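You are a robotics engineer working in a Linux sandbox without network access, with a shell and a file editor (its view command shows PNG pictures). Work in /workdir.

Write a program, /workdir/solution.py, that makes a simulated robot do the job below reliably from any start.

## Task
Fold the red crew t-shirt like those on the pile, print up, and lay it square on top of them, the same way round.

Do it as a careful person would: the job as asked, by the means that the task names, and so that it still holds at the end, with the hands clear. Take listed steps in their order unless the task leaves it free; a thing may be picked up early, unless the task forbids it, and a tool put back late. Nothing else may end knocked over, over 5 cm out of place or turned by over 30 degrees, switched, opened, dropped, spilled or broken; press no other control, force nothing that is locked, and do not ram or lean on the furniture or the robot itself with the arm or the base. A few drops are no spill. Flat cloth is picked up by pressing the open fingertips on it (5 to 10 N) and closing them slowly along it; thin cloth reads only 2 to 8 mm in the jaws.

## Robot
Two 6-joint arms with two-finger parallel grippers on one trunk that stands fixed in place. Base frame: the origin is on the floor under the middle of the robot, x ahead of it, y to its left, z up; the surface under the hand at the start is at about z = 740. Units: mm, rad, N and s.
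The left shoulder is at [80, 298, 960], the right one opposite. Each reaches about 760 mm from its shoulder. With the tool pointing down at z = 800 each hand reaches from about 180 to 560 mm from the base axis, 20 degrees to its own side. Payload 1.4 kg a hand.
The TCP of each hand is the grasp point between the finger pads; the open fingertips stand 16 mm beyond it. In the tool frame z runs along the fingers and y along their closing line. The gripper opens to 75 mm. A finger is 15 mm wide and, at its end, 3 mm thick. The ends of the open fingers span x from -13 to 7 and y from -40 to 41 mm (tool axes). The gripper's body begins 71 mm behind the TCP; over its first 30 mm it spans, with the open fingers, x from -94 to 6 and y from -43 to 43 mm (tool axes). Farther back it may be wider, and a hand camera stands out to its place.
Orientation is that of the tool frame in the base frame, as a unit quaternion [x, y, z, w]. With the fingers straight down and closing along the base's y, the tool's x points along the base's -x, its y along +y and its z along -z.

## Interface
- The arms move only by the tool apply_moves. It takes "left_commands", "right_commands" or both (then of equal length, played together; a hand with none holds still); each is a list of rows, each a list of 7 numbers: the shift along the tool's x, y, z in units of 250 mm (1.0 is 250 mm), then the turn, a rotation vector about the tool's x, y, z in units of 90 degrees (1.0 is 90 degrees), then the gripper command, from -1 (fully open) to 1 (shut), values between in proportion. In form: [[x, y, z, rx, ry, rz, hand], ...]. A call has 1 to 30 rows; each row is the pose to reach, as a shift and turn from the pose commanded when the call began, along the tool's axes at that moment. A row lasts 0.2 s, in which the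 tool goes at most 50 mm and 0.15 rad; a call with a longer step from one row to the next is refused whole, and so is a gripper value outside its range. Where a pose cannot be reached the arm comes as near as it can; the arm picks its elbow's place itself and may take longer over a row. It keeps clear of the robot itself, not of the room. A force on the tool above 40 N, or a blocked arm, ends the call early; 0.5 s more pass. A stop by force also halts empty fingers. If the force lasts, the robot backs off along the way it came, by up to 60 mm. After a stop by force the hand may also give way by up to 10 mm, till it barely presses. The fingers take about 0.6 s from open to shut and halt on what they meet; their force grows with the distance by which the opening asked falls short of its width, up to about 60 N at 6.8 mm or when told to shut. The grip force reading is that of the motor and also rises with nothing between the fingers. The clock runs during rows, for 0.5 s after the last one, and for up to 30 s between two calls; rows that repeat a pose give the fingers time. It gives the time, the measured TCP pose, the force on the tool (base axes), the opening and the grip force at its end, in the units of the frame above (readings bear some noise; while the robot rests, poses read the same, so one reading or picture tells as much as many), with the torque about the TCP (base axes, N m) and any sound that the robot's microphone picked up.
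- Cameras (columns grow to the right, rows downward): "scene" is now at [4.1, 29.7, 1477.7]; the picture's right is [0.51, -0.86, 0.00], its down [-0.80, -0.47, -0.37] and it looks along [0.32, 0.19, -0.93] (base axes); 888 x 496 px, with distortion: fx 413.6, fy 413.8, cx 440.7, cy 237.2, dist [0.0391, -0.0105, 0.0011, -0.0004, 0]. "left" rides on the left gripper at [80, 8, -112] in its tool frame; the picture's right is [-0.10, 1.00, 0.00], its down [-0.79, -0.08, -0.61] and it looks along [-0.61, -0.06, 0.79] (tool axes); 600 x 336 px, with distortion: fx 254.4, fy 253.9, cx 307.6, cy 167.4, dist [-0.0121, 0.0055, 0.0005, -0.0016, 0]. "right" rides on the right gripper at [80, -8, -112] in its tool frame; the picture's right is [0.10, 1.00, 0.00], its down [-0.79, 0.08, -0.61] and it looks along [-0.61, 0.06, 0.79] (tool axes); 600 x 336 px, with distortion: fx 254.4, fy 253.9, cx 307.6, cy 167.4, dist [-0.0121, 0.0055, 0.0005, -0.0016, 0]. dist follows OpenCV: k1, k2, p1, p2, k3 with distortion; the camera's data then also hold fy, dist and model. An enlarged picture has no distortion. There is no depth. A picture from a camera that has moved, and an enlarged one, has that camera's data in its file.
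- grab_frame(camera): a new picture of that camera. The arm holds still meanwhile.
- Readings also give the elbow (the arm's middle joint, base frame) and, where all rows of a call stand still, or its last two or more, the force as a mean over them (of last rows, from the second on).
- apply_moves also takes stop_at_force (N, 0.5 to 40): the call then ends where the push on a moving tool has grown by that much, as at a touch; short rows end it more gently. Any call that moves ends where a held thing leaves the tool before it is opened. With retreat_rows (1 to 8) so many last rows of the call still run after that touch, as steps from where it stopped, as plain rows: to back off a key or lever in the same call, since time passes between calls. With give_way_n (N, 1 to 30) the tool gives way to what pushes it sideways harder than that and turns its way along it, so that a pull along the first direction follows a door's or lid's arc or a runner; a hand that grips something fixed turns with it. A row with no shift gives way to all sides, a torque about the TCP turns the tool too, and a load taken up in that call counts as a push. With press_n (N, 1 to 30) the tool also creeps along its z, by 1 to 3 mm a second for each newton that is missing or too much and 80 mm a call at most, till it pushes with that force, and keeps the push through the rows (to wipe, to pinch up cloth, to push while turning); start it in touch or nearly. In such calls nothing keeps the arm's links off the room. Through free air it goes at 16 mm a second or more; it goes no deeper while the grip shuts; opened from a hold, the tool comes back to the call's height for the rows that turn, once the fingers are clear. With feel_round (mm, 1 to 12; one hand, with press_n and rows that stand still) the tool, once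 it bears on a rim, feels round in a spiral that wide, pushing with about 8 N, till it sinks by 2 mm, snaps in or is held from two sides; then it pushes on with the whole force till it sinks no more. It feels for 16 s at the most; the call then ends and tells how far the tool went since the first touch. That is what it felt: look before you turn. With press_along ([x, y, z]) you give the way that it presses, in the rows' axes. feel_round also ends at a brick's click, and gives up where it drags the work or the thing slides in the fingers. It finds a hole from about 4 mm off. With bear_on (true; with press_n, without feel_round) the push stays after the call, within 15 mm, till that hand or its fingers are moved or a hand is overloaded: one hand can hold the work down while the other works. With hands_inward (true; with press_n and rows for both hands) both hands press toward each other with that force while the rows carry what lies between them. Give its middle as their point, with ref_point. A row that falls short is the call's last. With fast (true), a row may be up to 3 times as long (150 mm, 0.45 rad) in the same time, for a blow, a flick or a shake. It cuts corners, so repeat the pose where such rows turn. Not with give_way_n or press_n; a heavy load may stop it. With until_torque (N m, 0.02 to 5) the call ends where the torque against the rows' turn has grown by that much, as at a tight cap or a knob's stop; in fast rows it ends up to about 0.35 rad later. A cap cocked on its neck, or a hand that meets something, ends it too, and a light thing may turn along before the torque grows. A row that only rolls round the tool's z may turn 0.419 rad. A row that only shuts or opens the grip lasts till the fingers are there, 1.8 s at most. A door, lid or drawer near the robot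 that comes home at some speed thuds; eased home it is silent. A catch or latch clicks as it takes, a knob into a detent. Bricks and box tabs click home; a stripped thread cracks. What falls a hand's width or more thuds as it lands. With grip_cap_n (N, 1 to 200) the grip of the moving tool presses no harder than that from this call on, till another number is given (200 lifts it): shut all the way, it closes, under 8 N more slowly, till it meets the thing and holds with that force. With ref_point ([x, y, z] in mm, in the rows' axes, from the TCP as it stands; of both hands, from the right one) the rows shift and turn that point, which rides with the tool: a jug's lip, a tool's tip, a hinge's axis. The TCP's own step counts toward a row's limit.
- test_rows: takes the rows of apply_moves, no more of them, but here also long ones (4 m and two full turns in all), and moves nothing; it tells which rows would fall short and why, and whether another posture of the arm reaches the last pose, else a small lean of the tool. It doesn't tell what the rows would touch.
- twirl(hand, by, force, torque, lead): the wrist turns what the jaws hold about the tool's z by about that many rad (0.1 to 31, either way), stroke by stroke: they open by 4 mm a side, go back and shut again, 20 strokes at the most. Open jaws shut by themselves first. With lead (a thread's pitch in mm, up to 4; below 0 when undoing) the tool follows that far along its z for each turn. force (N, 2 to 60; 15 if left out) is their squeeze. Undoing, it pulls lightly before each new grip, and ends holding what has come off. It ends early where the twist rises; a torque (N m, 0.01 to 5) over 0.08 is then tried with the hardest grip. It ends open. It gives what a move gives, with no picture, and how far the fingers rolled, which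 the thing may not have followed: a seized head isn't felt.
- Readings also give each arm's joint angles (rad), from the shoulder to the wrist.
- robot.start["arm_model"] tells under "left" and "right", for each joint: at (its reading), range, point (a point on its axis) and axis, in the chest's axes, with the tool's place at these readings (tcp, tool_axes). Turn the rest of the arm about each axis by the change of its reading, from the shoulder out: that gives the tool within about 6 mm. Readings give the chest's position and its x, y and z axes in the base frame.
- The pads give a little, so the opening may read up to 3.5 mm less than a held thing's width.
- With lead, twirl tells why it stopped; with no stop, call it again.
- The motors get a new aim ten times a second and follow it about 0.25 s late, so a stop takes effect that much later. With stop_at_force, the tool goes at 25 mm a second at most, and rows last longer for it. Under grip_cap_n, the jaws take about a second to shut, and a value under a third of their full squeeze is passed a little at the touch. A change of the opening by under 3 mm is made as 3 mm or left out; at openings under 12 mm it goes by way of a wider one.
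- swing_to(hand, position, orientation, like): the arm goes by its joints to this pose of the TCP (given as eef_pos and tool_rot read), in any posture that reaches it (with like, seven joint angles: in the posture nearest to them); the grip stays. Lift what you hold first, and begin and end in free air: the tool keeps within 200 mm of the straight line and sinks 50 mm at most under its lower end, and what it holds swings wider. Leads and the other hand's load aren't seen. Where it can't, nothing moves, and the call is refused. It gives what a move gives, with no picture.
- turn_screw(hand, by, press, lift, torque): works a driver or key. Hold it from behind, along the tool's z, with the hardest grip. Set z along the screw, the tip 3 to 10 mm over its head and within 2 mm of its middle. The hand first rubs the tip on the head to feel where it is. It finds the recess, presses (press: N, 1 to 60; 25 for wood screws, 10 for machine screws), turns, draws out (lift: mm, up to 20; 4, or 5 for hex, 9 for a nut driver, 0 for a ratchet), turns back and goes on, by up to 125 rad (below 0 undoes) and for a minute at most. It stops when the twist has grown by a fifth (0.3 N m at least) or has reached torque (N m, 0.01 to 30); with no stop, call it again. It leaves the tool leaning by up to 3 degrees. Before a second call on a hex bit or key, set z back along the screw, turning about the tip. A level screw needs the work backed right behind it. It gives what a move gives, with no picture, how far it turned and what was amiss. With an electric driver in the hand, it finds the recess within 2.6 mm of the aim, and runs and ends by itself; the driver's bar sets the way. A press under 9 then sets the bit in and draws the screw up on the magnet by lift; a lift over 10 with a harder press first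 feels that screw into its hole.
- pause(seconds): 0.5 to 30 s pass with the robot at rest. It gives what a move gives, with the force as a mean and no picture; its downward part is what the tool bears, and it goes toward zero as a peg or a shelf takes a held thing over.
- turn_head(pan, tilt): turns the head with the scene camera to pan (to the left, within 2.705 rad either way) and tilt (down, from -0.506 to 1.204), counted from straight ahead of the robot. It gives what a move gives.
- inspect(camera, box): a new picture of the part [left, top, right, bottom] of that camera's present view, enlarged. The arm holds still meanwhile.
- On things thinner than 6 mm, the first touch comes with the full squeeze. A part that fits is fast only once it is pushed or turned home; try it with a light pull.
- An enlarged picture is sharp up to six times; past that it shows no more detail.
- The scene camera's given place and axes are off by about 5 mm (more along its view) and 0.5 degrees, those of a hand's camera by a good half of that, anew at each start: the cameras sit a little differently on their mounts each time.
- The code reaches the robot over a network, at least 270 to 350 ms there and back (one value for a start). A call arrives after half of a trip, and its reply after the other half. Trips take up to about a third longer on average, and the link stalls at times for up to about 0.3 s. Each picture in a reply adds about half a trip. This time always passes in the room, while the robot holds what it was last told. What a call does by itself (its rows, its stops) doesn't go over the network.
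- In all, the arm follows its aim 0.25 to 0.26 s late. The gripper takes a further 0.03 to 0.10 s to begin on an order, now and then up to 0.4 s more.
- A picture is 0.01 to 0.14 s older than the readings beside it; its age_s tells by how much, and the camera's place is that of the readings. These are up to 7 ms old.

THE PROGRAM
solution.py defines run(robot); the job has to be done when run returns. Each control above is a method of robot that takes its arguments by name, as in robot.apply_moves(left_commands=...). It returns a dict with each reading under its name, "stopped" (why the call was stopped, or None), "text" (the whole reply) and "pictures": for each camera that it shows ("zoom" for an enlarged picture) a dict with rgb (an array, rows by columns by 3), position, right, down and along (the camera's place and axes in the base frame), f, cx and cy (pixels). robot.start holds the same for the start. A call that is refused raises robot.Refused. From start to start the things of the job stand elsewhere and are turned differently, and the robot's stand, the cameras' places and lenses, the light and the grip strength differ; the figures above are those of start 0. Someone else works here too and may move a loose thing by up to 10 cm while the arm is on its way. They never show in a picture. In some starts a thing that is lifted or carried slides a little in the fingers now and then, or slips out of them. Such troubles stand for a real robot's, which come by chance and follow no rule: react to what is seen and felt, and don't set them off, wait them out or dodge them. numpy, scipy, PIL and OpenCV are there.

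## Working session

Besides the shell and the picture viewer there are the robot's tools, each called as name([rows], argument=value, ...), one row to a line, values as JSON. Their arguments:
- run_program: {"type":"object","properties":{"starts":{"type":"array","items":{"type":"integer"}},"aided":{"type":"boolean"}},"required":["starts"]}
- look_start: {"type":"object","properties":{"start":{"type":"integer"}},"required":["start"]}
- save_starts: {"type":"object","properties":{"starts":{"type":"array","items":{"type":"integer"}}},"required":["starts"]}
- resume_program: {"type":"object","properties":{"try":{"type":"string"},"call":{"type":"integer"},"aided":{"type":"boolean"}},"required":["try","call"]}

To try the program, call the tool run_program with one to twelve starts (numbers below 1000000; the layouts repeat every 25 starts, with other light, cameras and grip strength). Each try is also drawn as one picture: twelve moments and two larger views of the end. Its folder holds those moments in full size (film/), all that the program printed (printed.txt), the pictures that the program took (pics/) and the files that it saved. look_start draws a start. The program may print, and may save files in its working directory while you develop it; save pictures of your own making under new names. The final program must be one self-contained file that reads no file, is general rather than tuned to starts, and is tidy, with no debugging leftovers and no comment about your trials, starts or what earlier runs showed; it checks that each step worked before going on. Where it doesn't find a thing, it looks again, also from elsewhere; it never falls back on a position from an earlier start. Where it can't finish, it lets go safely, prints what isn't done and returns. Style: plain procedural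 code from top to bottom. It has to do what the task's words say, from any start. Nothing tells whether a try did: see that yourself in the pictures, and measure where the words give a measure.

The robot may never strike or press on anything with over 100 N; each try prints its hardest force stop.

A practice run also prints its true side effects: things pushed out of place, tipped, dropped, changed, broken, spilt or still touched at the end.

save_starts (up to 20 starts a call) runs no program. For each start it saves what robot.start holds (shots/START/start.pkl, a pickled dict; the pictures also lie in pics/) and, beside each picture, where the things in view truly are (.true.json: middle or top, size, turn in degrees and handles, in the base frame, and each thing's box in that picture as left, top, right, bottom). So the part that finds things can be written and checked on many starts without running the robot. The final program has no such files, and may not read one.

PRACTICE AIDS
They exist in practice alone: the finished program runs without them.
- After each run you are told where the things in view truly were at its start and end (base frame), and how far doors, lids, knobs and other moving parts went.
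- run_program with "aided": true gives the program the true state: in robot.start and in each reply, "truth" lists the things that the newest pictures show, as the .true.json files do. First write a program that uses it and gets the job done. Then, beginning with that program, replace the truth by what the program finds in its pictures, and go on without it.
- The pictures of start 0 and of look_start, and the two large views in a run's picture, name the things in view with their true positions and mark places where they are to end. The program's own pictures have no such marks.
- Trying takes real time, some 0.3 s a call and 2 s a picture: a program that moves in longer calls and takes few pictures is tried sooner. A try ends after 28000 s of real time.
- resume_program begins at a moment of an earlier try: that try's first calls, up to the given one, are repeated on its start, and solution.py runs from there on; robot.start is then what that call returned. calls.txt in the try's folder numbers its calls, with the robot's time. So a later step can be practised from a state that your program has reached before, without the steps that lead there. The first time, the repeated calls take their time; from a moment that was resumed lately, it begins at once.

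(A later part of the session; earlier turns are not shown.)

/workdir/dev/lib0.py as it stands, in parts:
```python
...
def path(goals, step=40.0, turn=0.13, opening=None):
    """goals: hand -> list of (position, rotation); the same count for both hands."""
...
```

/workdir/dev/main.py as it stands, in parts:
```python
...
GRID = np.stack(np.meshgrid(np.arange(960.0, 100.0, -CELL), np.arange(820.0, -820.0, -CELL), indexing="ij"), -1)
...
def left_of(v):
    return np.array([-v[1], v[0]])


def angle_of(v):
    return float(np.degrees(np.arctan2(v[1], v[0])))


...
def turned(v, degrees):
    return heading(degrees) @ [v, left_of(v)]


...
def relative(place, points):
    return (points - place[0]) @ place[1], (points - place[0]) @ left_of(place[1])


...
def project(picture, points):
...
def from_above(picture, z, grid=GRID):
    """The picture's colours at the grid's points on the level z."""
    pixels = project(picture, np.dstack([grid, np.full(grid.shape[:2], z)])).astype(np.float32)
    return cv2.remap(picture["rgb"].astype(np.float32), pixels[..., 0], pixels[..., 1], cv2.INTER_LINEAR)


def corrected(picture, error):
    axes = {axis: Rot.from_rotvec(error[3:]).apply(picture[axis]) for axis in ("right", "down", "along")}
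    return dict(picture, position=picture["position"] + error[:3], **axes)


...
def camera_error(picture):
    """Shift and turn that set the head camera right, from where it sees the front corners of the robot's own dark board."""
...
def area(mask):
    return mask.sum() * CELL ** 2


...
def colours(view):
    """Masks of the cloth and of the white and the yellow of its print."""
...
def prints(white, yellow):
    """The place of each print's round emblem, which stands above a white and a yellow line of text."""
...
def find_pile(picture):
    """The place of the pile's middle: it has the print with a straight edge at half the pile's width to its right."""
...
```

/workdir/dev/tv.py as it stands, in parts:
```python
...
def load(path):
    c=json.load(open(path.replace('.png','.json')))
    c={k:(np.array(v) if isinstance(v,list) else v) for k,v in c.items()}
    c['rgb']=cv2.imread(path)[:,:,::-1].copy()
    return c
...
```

View /tmp/laid.png

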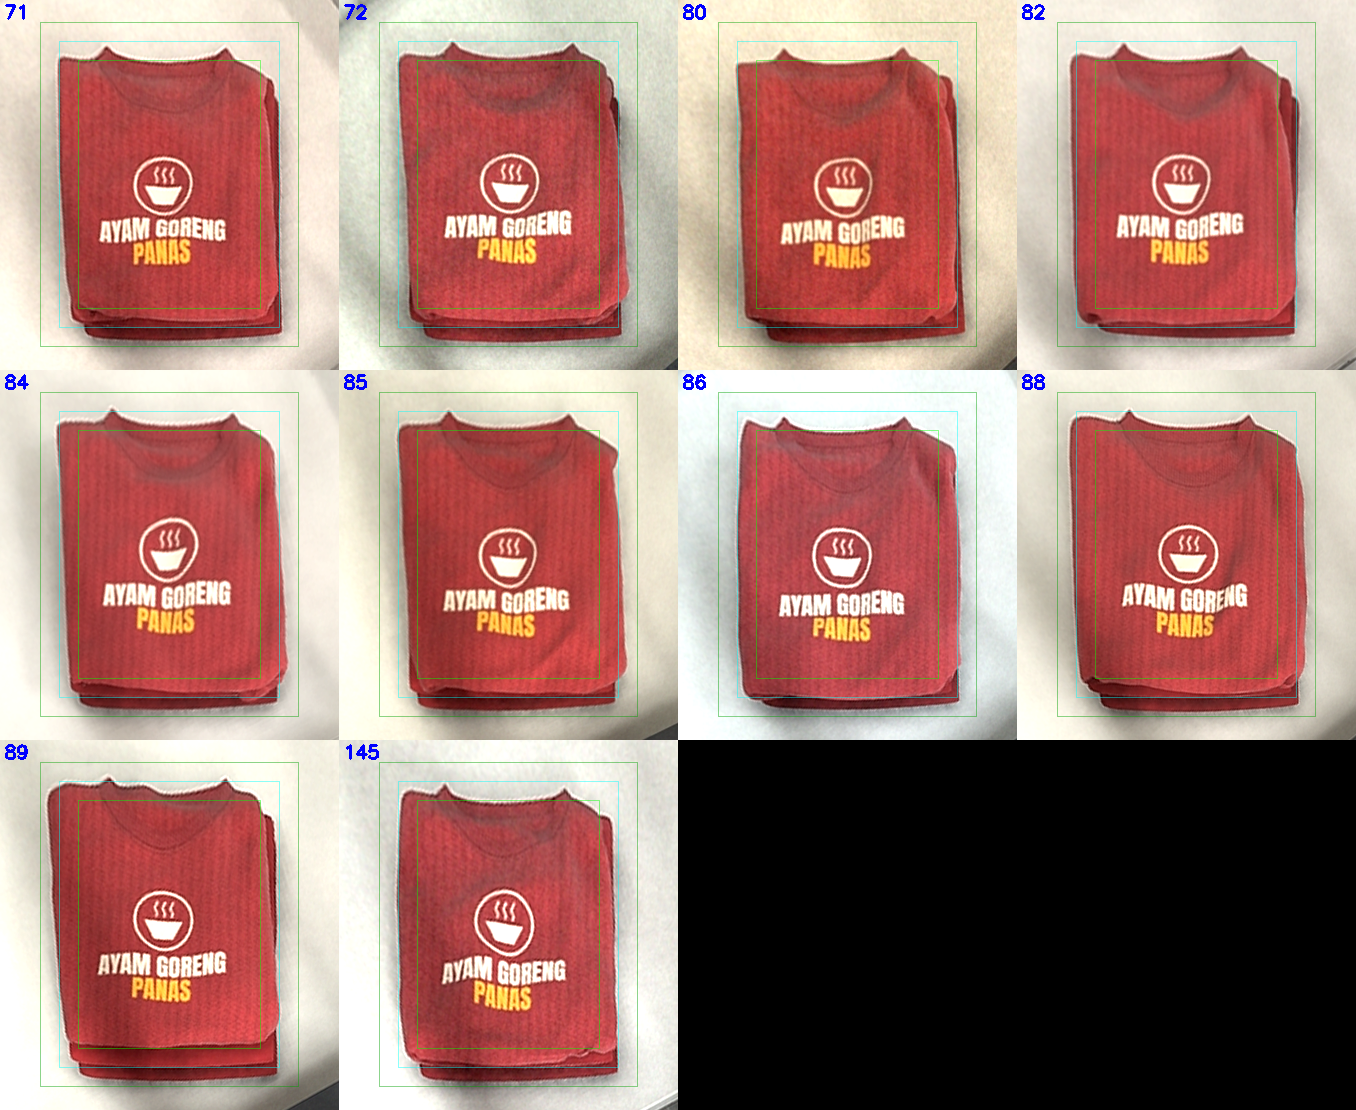

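View /tmp/end.png

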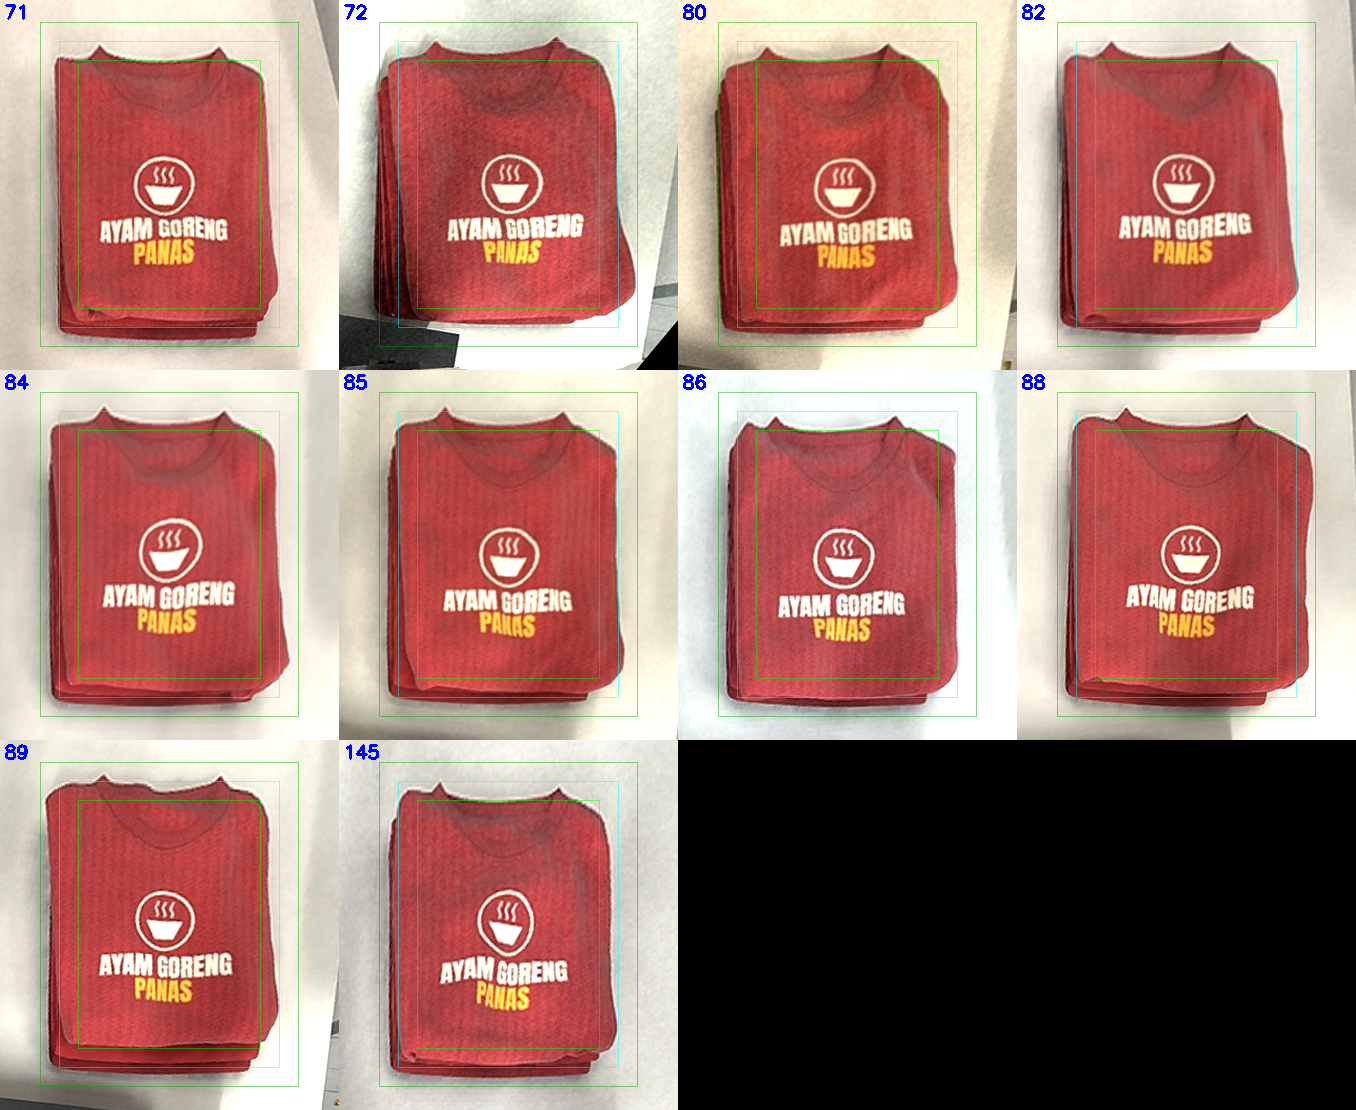

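```bash
cd /workdir; R=0.7 C=2 python3 dev/fin.py 032 72,89; cp /tmp/a.png /tmp/l2.png; END=1 R=0.7 C=2 python3 dev/fin.py 032 72,89; python3 -c "
import cv2,numpy as np
cv2.imwrite('/tmp/b.png',np.vstack([cv2.imread('/tmp/l2.png'),cv2.imread('/tmp/a.png')]))"; grep -n -i -E "stop|force" runs/032_start80/calls.txt | cut -c1-260 | head -20; echo; cut -c1-150 runs/032_start80/calls.txt | head -120; ls runs/032_start72/film
```

```text
1 3.1 s apply_moves
2 4.6 s turn_head
3 4.9 s grab_frame
4 5.4 s inspect
5 8.7 s apply_moves
6 9.9 s apply_moves
7 10.2 s inspect
8 12.6 s apply_moves
9 16.2 s apply_moves
10 17.6 s apply_moves
11 22.5 s apply_moves
12 27.9 s apply_moves
13 33.7 s apply_moves
14 35.2 s apply_moves
15 38.6 s apply_moves
16 38.9 s inspect
17 43.9 s apply_moves
18 45.1 s apply_moves
19 45.4 s inspect
20 46.0 s grab_frame
21 47.0 s grab_frame
22 48.8 s apply_moves
23 51.0 s apply_moves
24 53.4 s apply_moves
25 54.6 s apply_moves
26 59.4 s apply_moves
27 61.0 s apply_moves
28 66.3 s apply_moves
29 67.5 s apply_moves
30 68.9 s apply_moves
31 74.0 s apply_moves
32 74.3 s inspect
33 75.4 s inspect
34 78.6 s apply_moves
35 78.9 s inspect
36 81.2 s apply_moves
37 83.8 s apply_moves
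38 84.8 s apply_moves
39 86.0 s apply_moves
40 87.4 s apply_moves
41 89.9 s apply_moves
42 91.5 s apply_moves
43 93.1 s apply_moves
44 94.7 s apply_moves
45 96.3 s apply_moves
46 97.8 s apply_moves
47 99.6 s apply_moves
48 102.6 s apply_moves
49 102.9 s inspect
50 103.5 s inspect
51 108.0 s apply_moves
52 109.2 s apply_moves
53 109.5 s inspect
54 110.0 s grab_frame
55 111.0 s grab_frame
56 113.0 s apply_moves
57 115.2 s apply_moves
58 118.5 s apply_moves
59 120.1 s apply_moves
60 127.3 s apply_moves
61 129.0 s apply_moves
62 134.0 s apply_moves
63 138.3 s apply_moves
64 139.5 s apply_moves
65 141.3 s apply_moves
66 144.2 s apply_moves
67 145.6 s apply_moves
68 150.7 s apply_moves
69 153.8 s apply_moves
70 160.6 s apply_moves
71 167.4 s apply_moves
72 171.3 s apply_moves
73 176.1 s apply_moves
74 176.4 s inspect
75 177.1 s inspect
76 181.5 s apply_moves
77 181.8 s inspect
78 184.1 s apply_moves
79 186.9 s apply_moves
80 187.9 s apply_moves
81 189.3 s apply_moves
82 190.8 s apply_moves
83 192.7 s apply_moves
84 193.9 s apply_moves
85 195.1 s apply_moves
86 196.3 s apply_moves
87 197.5 s apply_moves
88 199.0 s apply_moves
89 200.8 s apply_moves
90 205.8 s apply_moves
91 206.1 s inspect
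92 206.7 s inspect
93 211.3 s apply_moves
94 211.6 s inspect
95 213.9 s apply_moves
96 216.4 s apply_moves
97 217.4 s apply_moves
98 218.6 s apply_moves
99 220.0 s apply_moves
100 221.8 s apply_moves
101 223.0 s apply_moves
102 224.3 s apply_moves
103 225.5 s apply_moves
104 226.8 s apply_moves
105 228.2 s apply_moves
106 230.0 s apply_moves
107 236.5 s apply_moves
108 236.8 s inspect
00_0s.png
01_16s.png
02_33s.png
03_51s.png
04_72s.png
05_88s.png
06_108s.png
07_133s.png
08_162s.png
09_194s.png
10_232s.png
11_265s.png
```

View /tmp/b.png

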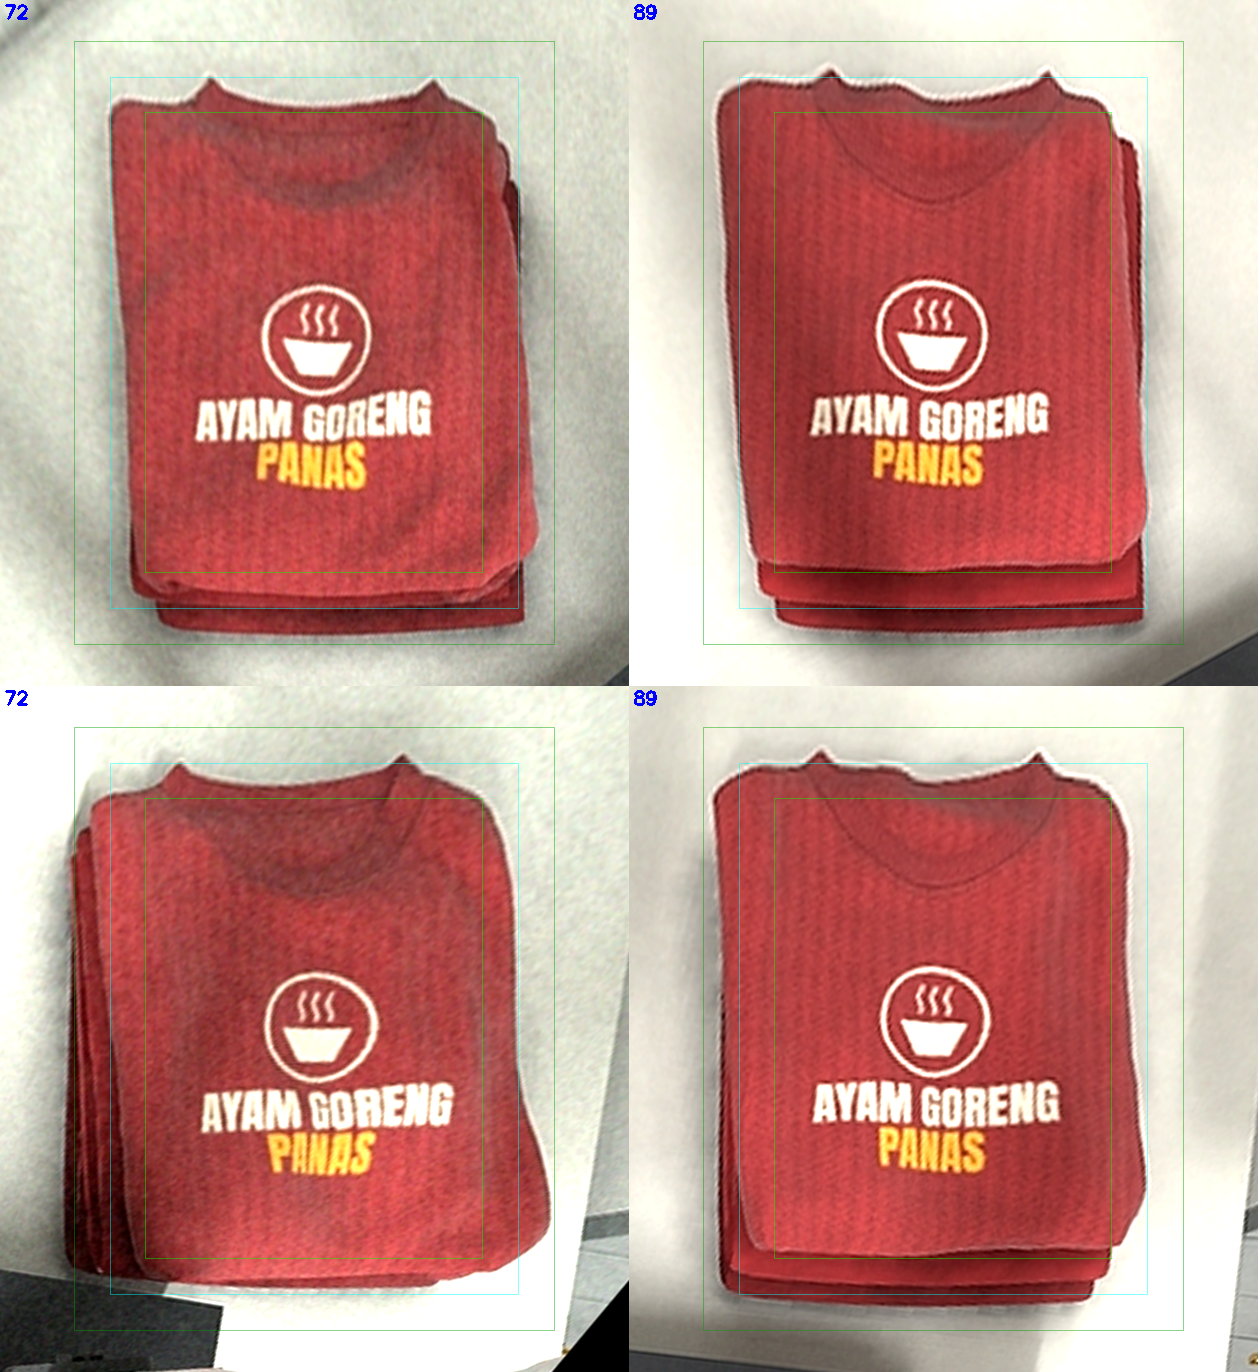

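View /workdir/runs/032_start72/film.png

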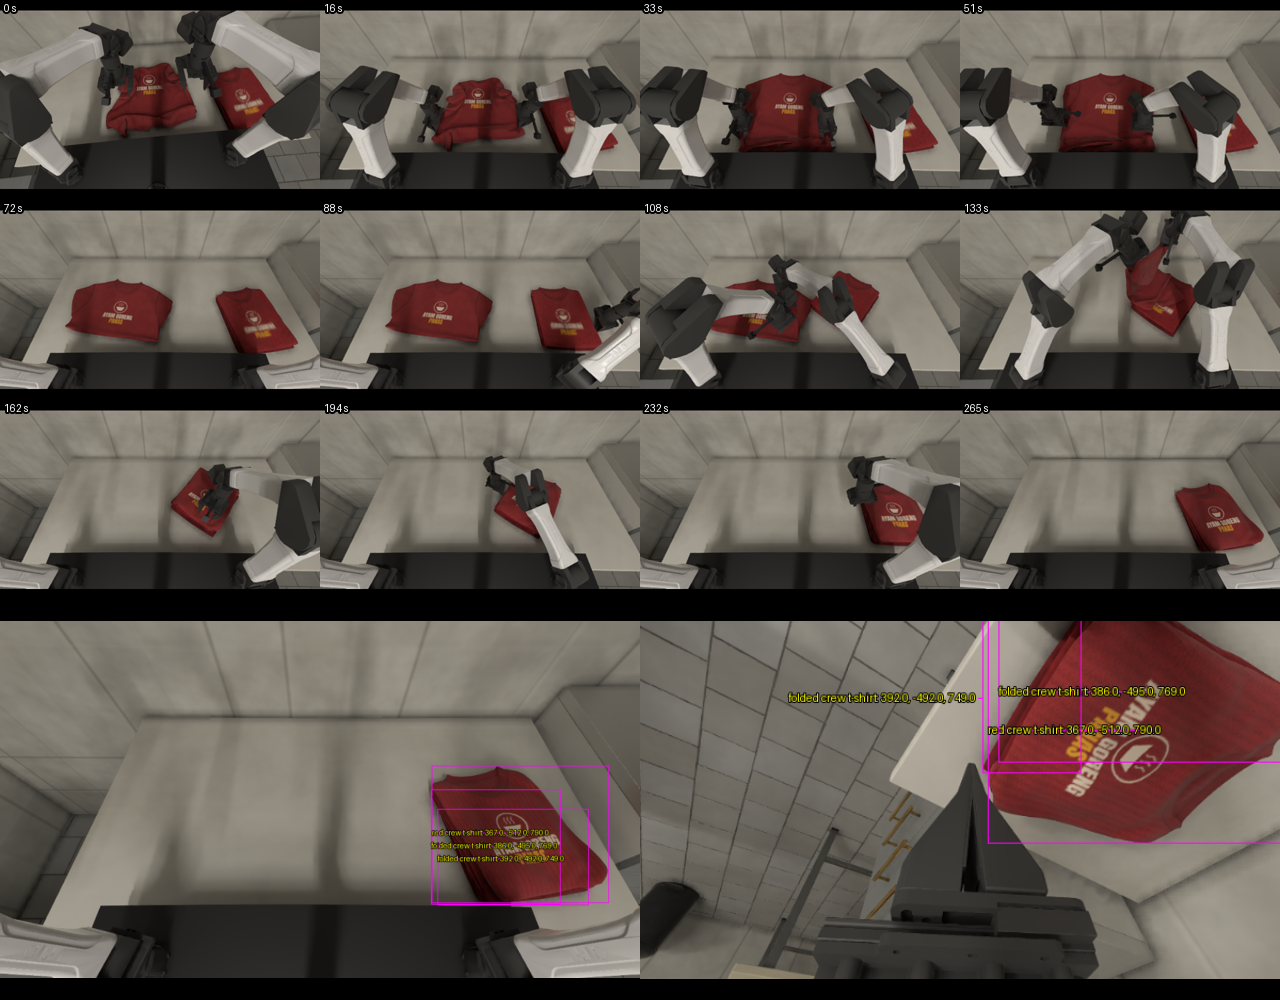

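View /workdir/runs/032_start89/film.png

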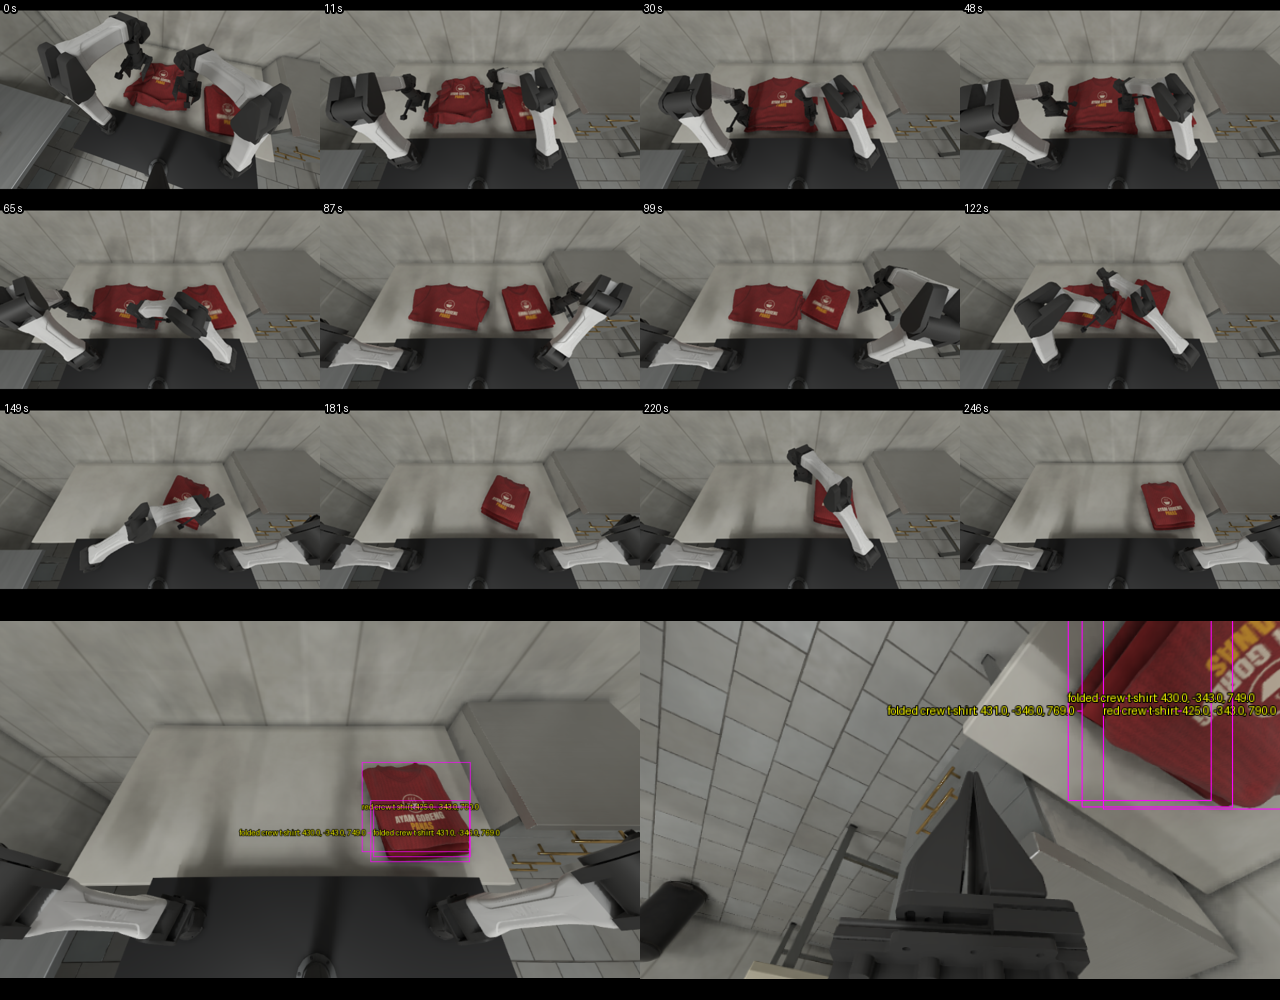

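```bash
cd /workdir; cat > dev/tri.py <<'E'
import sys,glob,cv2,numpy as np,types
sys.path.insert(0,'/workdir/dev')
from tv import load
S=types.ModuleType('S'); exec(open('/workdir/dev/main.py').read(),S.__dict__); S.say=lambda *a:None
for s in '71 72 80 82 84 85 86 88 89 145'.split():
    d=f'/workdir/runs/032_start{s}'; err=S.camera_error(load(sorted(glob.glob(d+'/pics/*_scene.png'))[1]))
    cs=[S.corrected(load(f),err) for f in sorted(glob.glob(d+'/pics/*_zoom.png'))]
    k=max(i for i,c in enumerate(cs) if S.area(S.colours(S.from_above(c,744))[0]&(S.GRID[...,1]>90))>8000)+1
    c0,up=next(p for p in (S.find_pile(cs[k-j]) for j in (2,3,1)) if p)
    big=lambda c:S.prints(*S.colours(S.from_above(c,794))[1:])[0]
    b=big(cs[k]); A,L=np.meshgrid(np.arange(240,-240,-1.),np.arange(220,-220,-1.),indexing='ij')
    views=[]
    for c in (cs[k],cs[-1]):
        a=big(c); tn=S.angle_of(a[1])-S.angle_of(b[1]); views.append((c,a[0]+S.turned(c0-b[0],tn),S.turned(up,tn)))
    out=[]
    for z in (780,785,790,795,800,805,810):
        m=np.ones(A.shape,bool)
        for c,o,u in views:
            uv=S.project(c,np.dstack([o+A[...,None]*u+L[...,None]*S.left_of(u),A*0+z])).astype(np.float32)
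            im=cv2.remap(c['rgb'],uv[...,0],uv[...,1],cv2.INTER_LINEAR).astype(float); m&=im[...,0]>1.5*im[...,1]+6
        m=cv2.morphologyEx(m.astype(np.uint8),cv2.MORPH_OPEN,np.ones((5,5),np.uint8))>0
        out.append((L[m].max()-143,-L[m].min()-143))
    out=np.array(out); print(s,'left',out[:,0].astype(int),'right',out[:,1].astype(int))
    if s=='89':
        for c,o,u in views:
            rel=S.relative((o,u),np.array(c['position'][:2])); print('  camera along/left',np.round(rel),'slope at near edge',round((-186-rel[0])/(c['position'][2]-790),2))
            for l in (100,50,0,-50,-100):
                a=np.arange(-140,-215,-.5); uv=S.project(c,np.c_[o+a[:,None]*u+l*S.left_of(u),a*0+790][None]).astype(np.float32)
                r=cv2.remap(c['rgb'],uv[...,0],uv[...,1],cv2.INTER_LINEAR)[0,:,0].astype(float); g=np.gradient(cv2.GaussianBlur(r[None],(0,0),2)[0])
                i1=np.argmin(np.where(a>-168,g,9)); i2=np.argmin(np.where((a<-170)&(a>-188),g,9)); print('   l',l,'shirt edge',a[i1],'pile top edge',a[i2],'gap',a[i1]-a[i2])
E
python3 dev/tri.py; cmp solution.py runs/032_start80/solution.py && echo "solution.py is the tried one"
```

```text
71 left [ 4  3  1 -1 -3 -5 -6] right [  0  -1  -3  -6  -8 -11 -13]
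72 left [ 2  0 -2 -3 -5 -7 -8] right [13 12 12 11  9  4 -1]
80 left [ 4  2  0 -2 -4 -6 -8] right [  6   4  -1  -5 -10 -14 -19]
82 left [9 8 6 5 3 2 0] right [  1   0   0  -4  -8 -12 -16]
84 left [ 4  3  2  1  0 -2 -3] right [11 10  9  7  4  0 -4]
85 left [ 1  0 -1 -2 -3 -3 -4] right [11  9  6  2 -2 -6 -9]
86 left [ 2  1 -1 -3 -4 -6 -7] right [  3   2  -2  -5  -8 -12 -15]
88 left [6 6 6 6 4 2 1] right [13 13 11 10  7  7  4]
89 left [14 15 14 13 11 10  9] right [  1   0  -3  -7 -11 -14 -18]
  camera along/left [-486.  -28.] slope at near edge 0.43
   l 100 shirt edge -156.0 pile top edge -181.0 gap 25.0
   l 50 shirt edge -158.5 pile top edge -184.0 gap 25.5
   l 0 shirt edge -159.0 pile top edge -185.0 gap 26.0
   l -50 shirt edge -155.0 pile top edge -184.0 gap 29.0
   l -100 shirt edge -155.0 pile top edge -181.5 gap 26.5
  camera along/left [-359.  399.] slope at near edge 0.25
   l 100 shirt edge -155.5 pile top edge -176.0 gap 20.5
   l 50 shirt edge -158.0 pile top edge -178.5 gap 20.5
   l 0 shirt edge -157.0 pile top edge -179.5 gap 22.5
   l -50 shirt edge -153.5 pile top edge -178.0 gap 24.5
   l -100 shirt edge -154.0 pile top edge -176.0 gap 22.0
145 left [ 3  2  0 -1 -2 -4 -5] right [ -2  -3  -4  -7 -11 -14 -17]
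solution.py is the tried one
```

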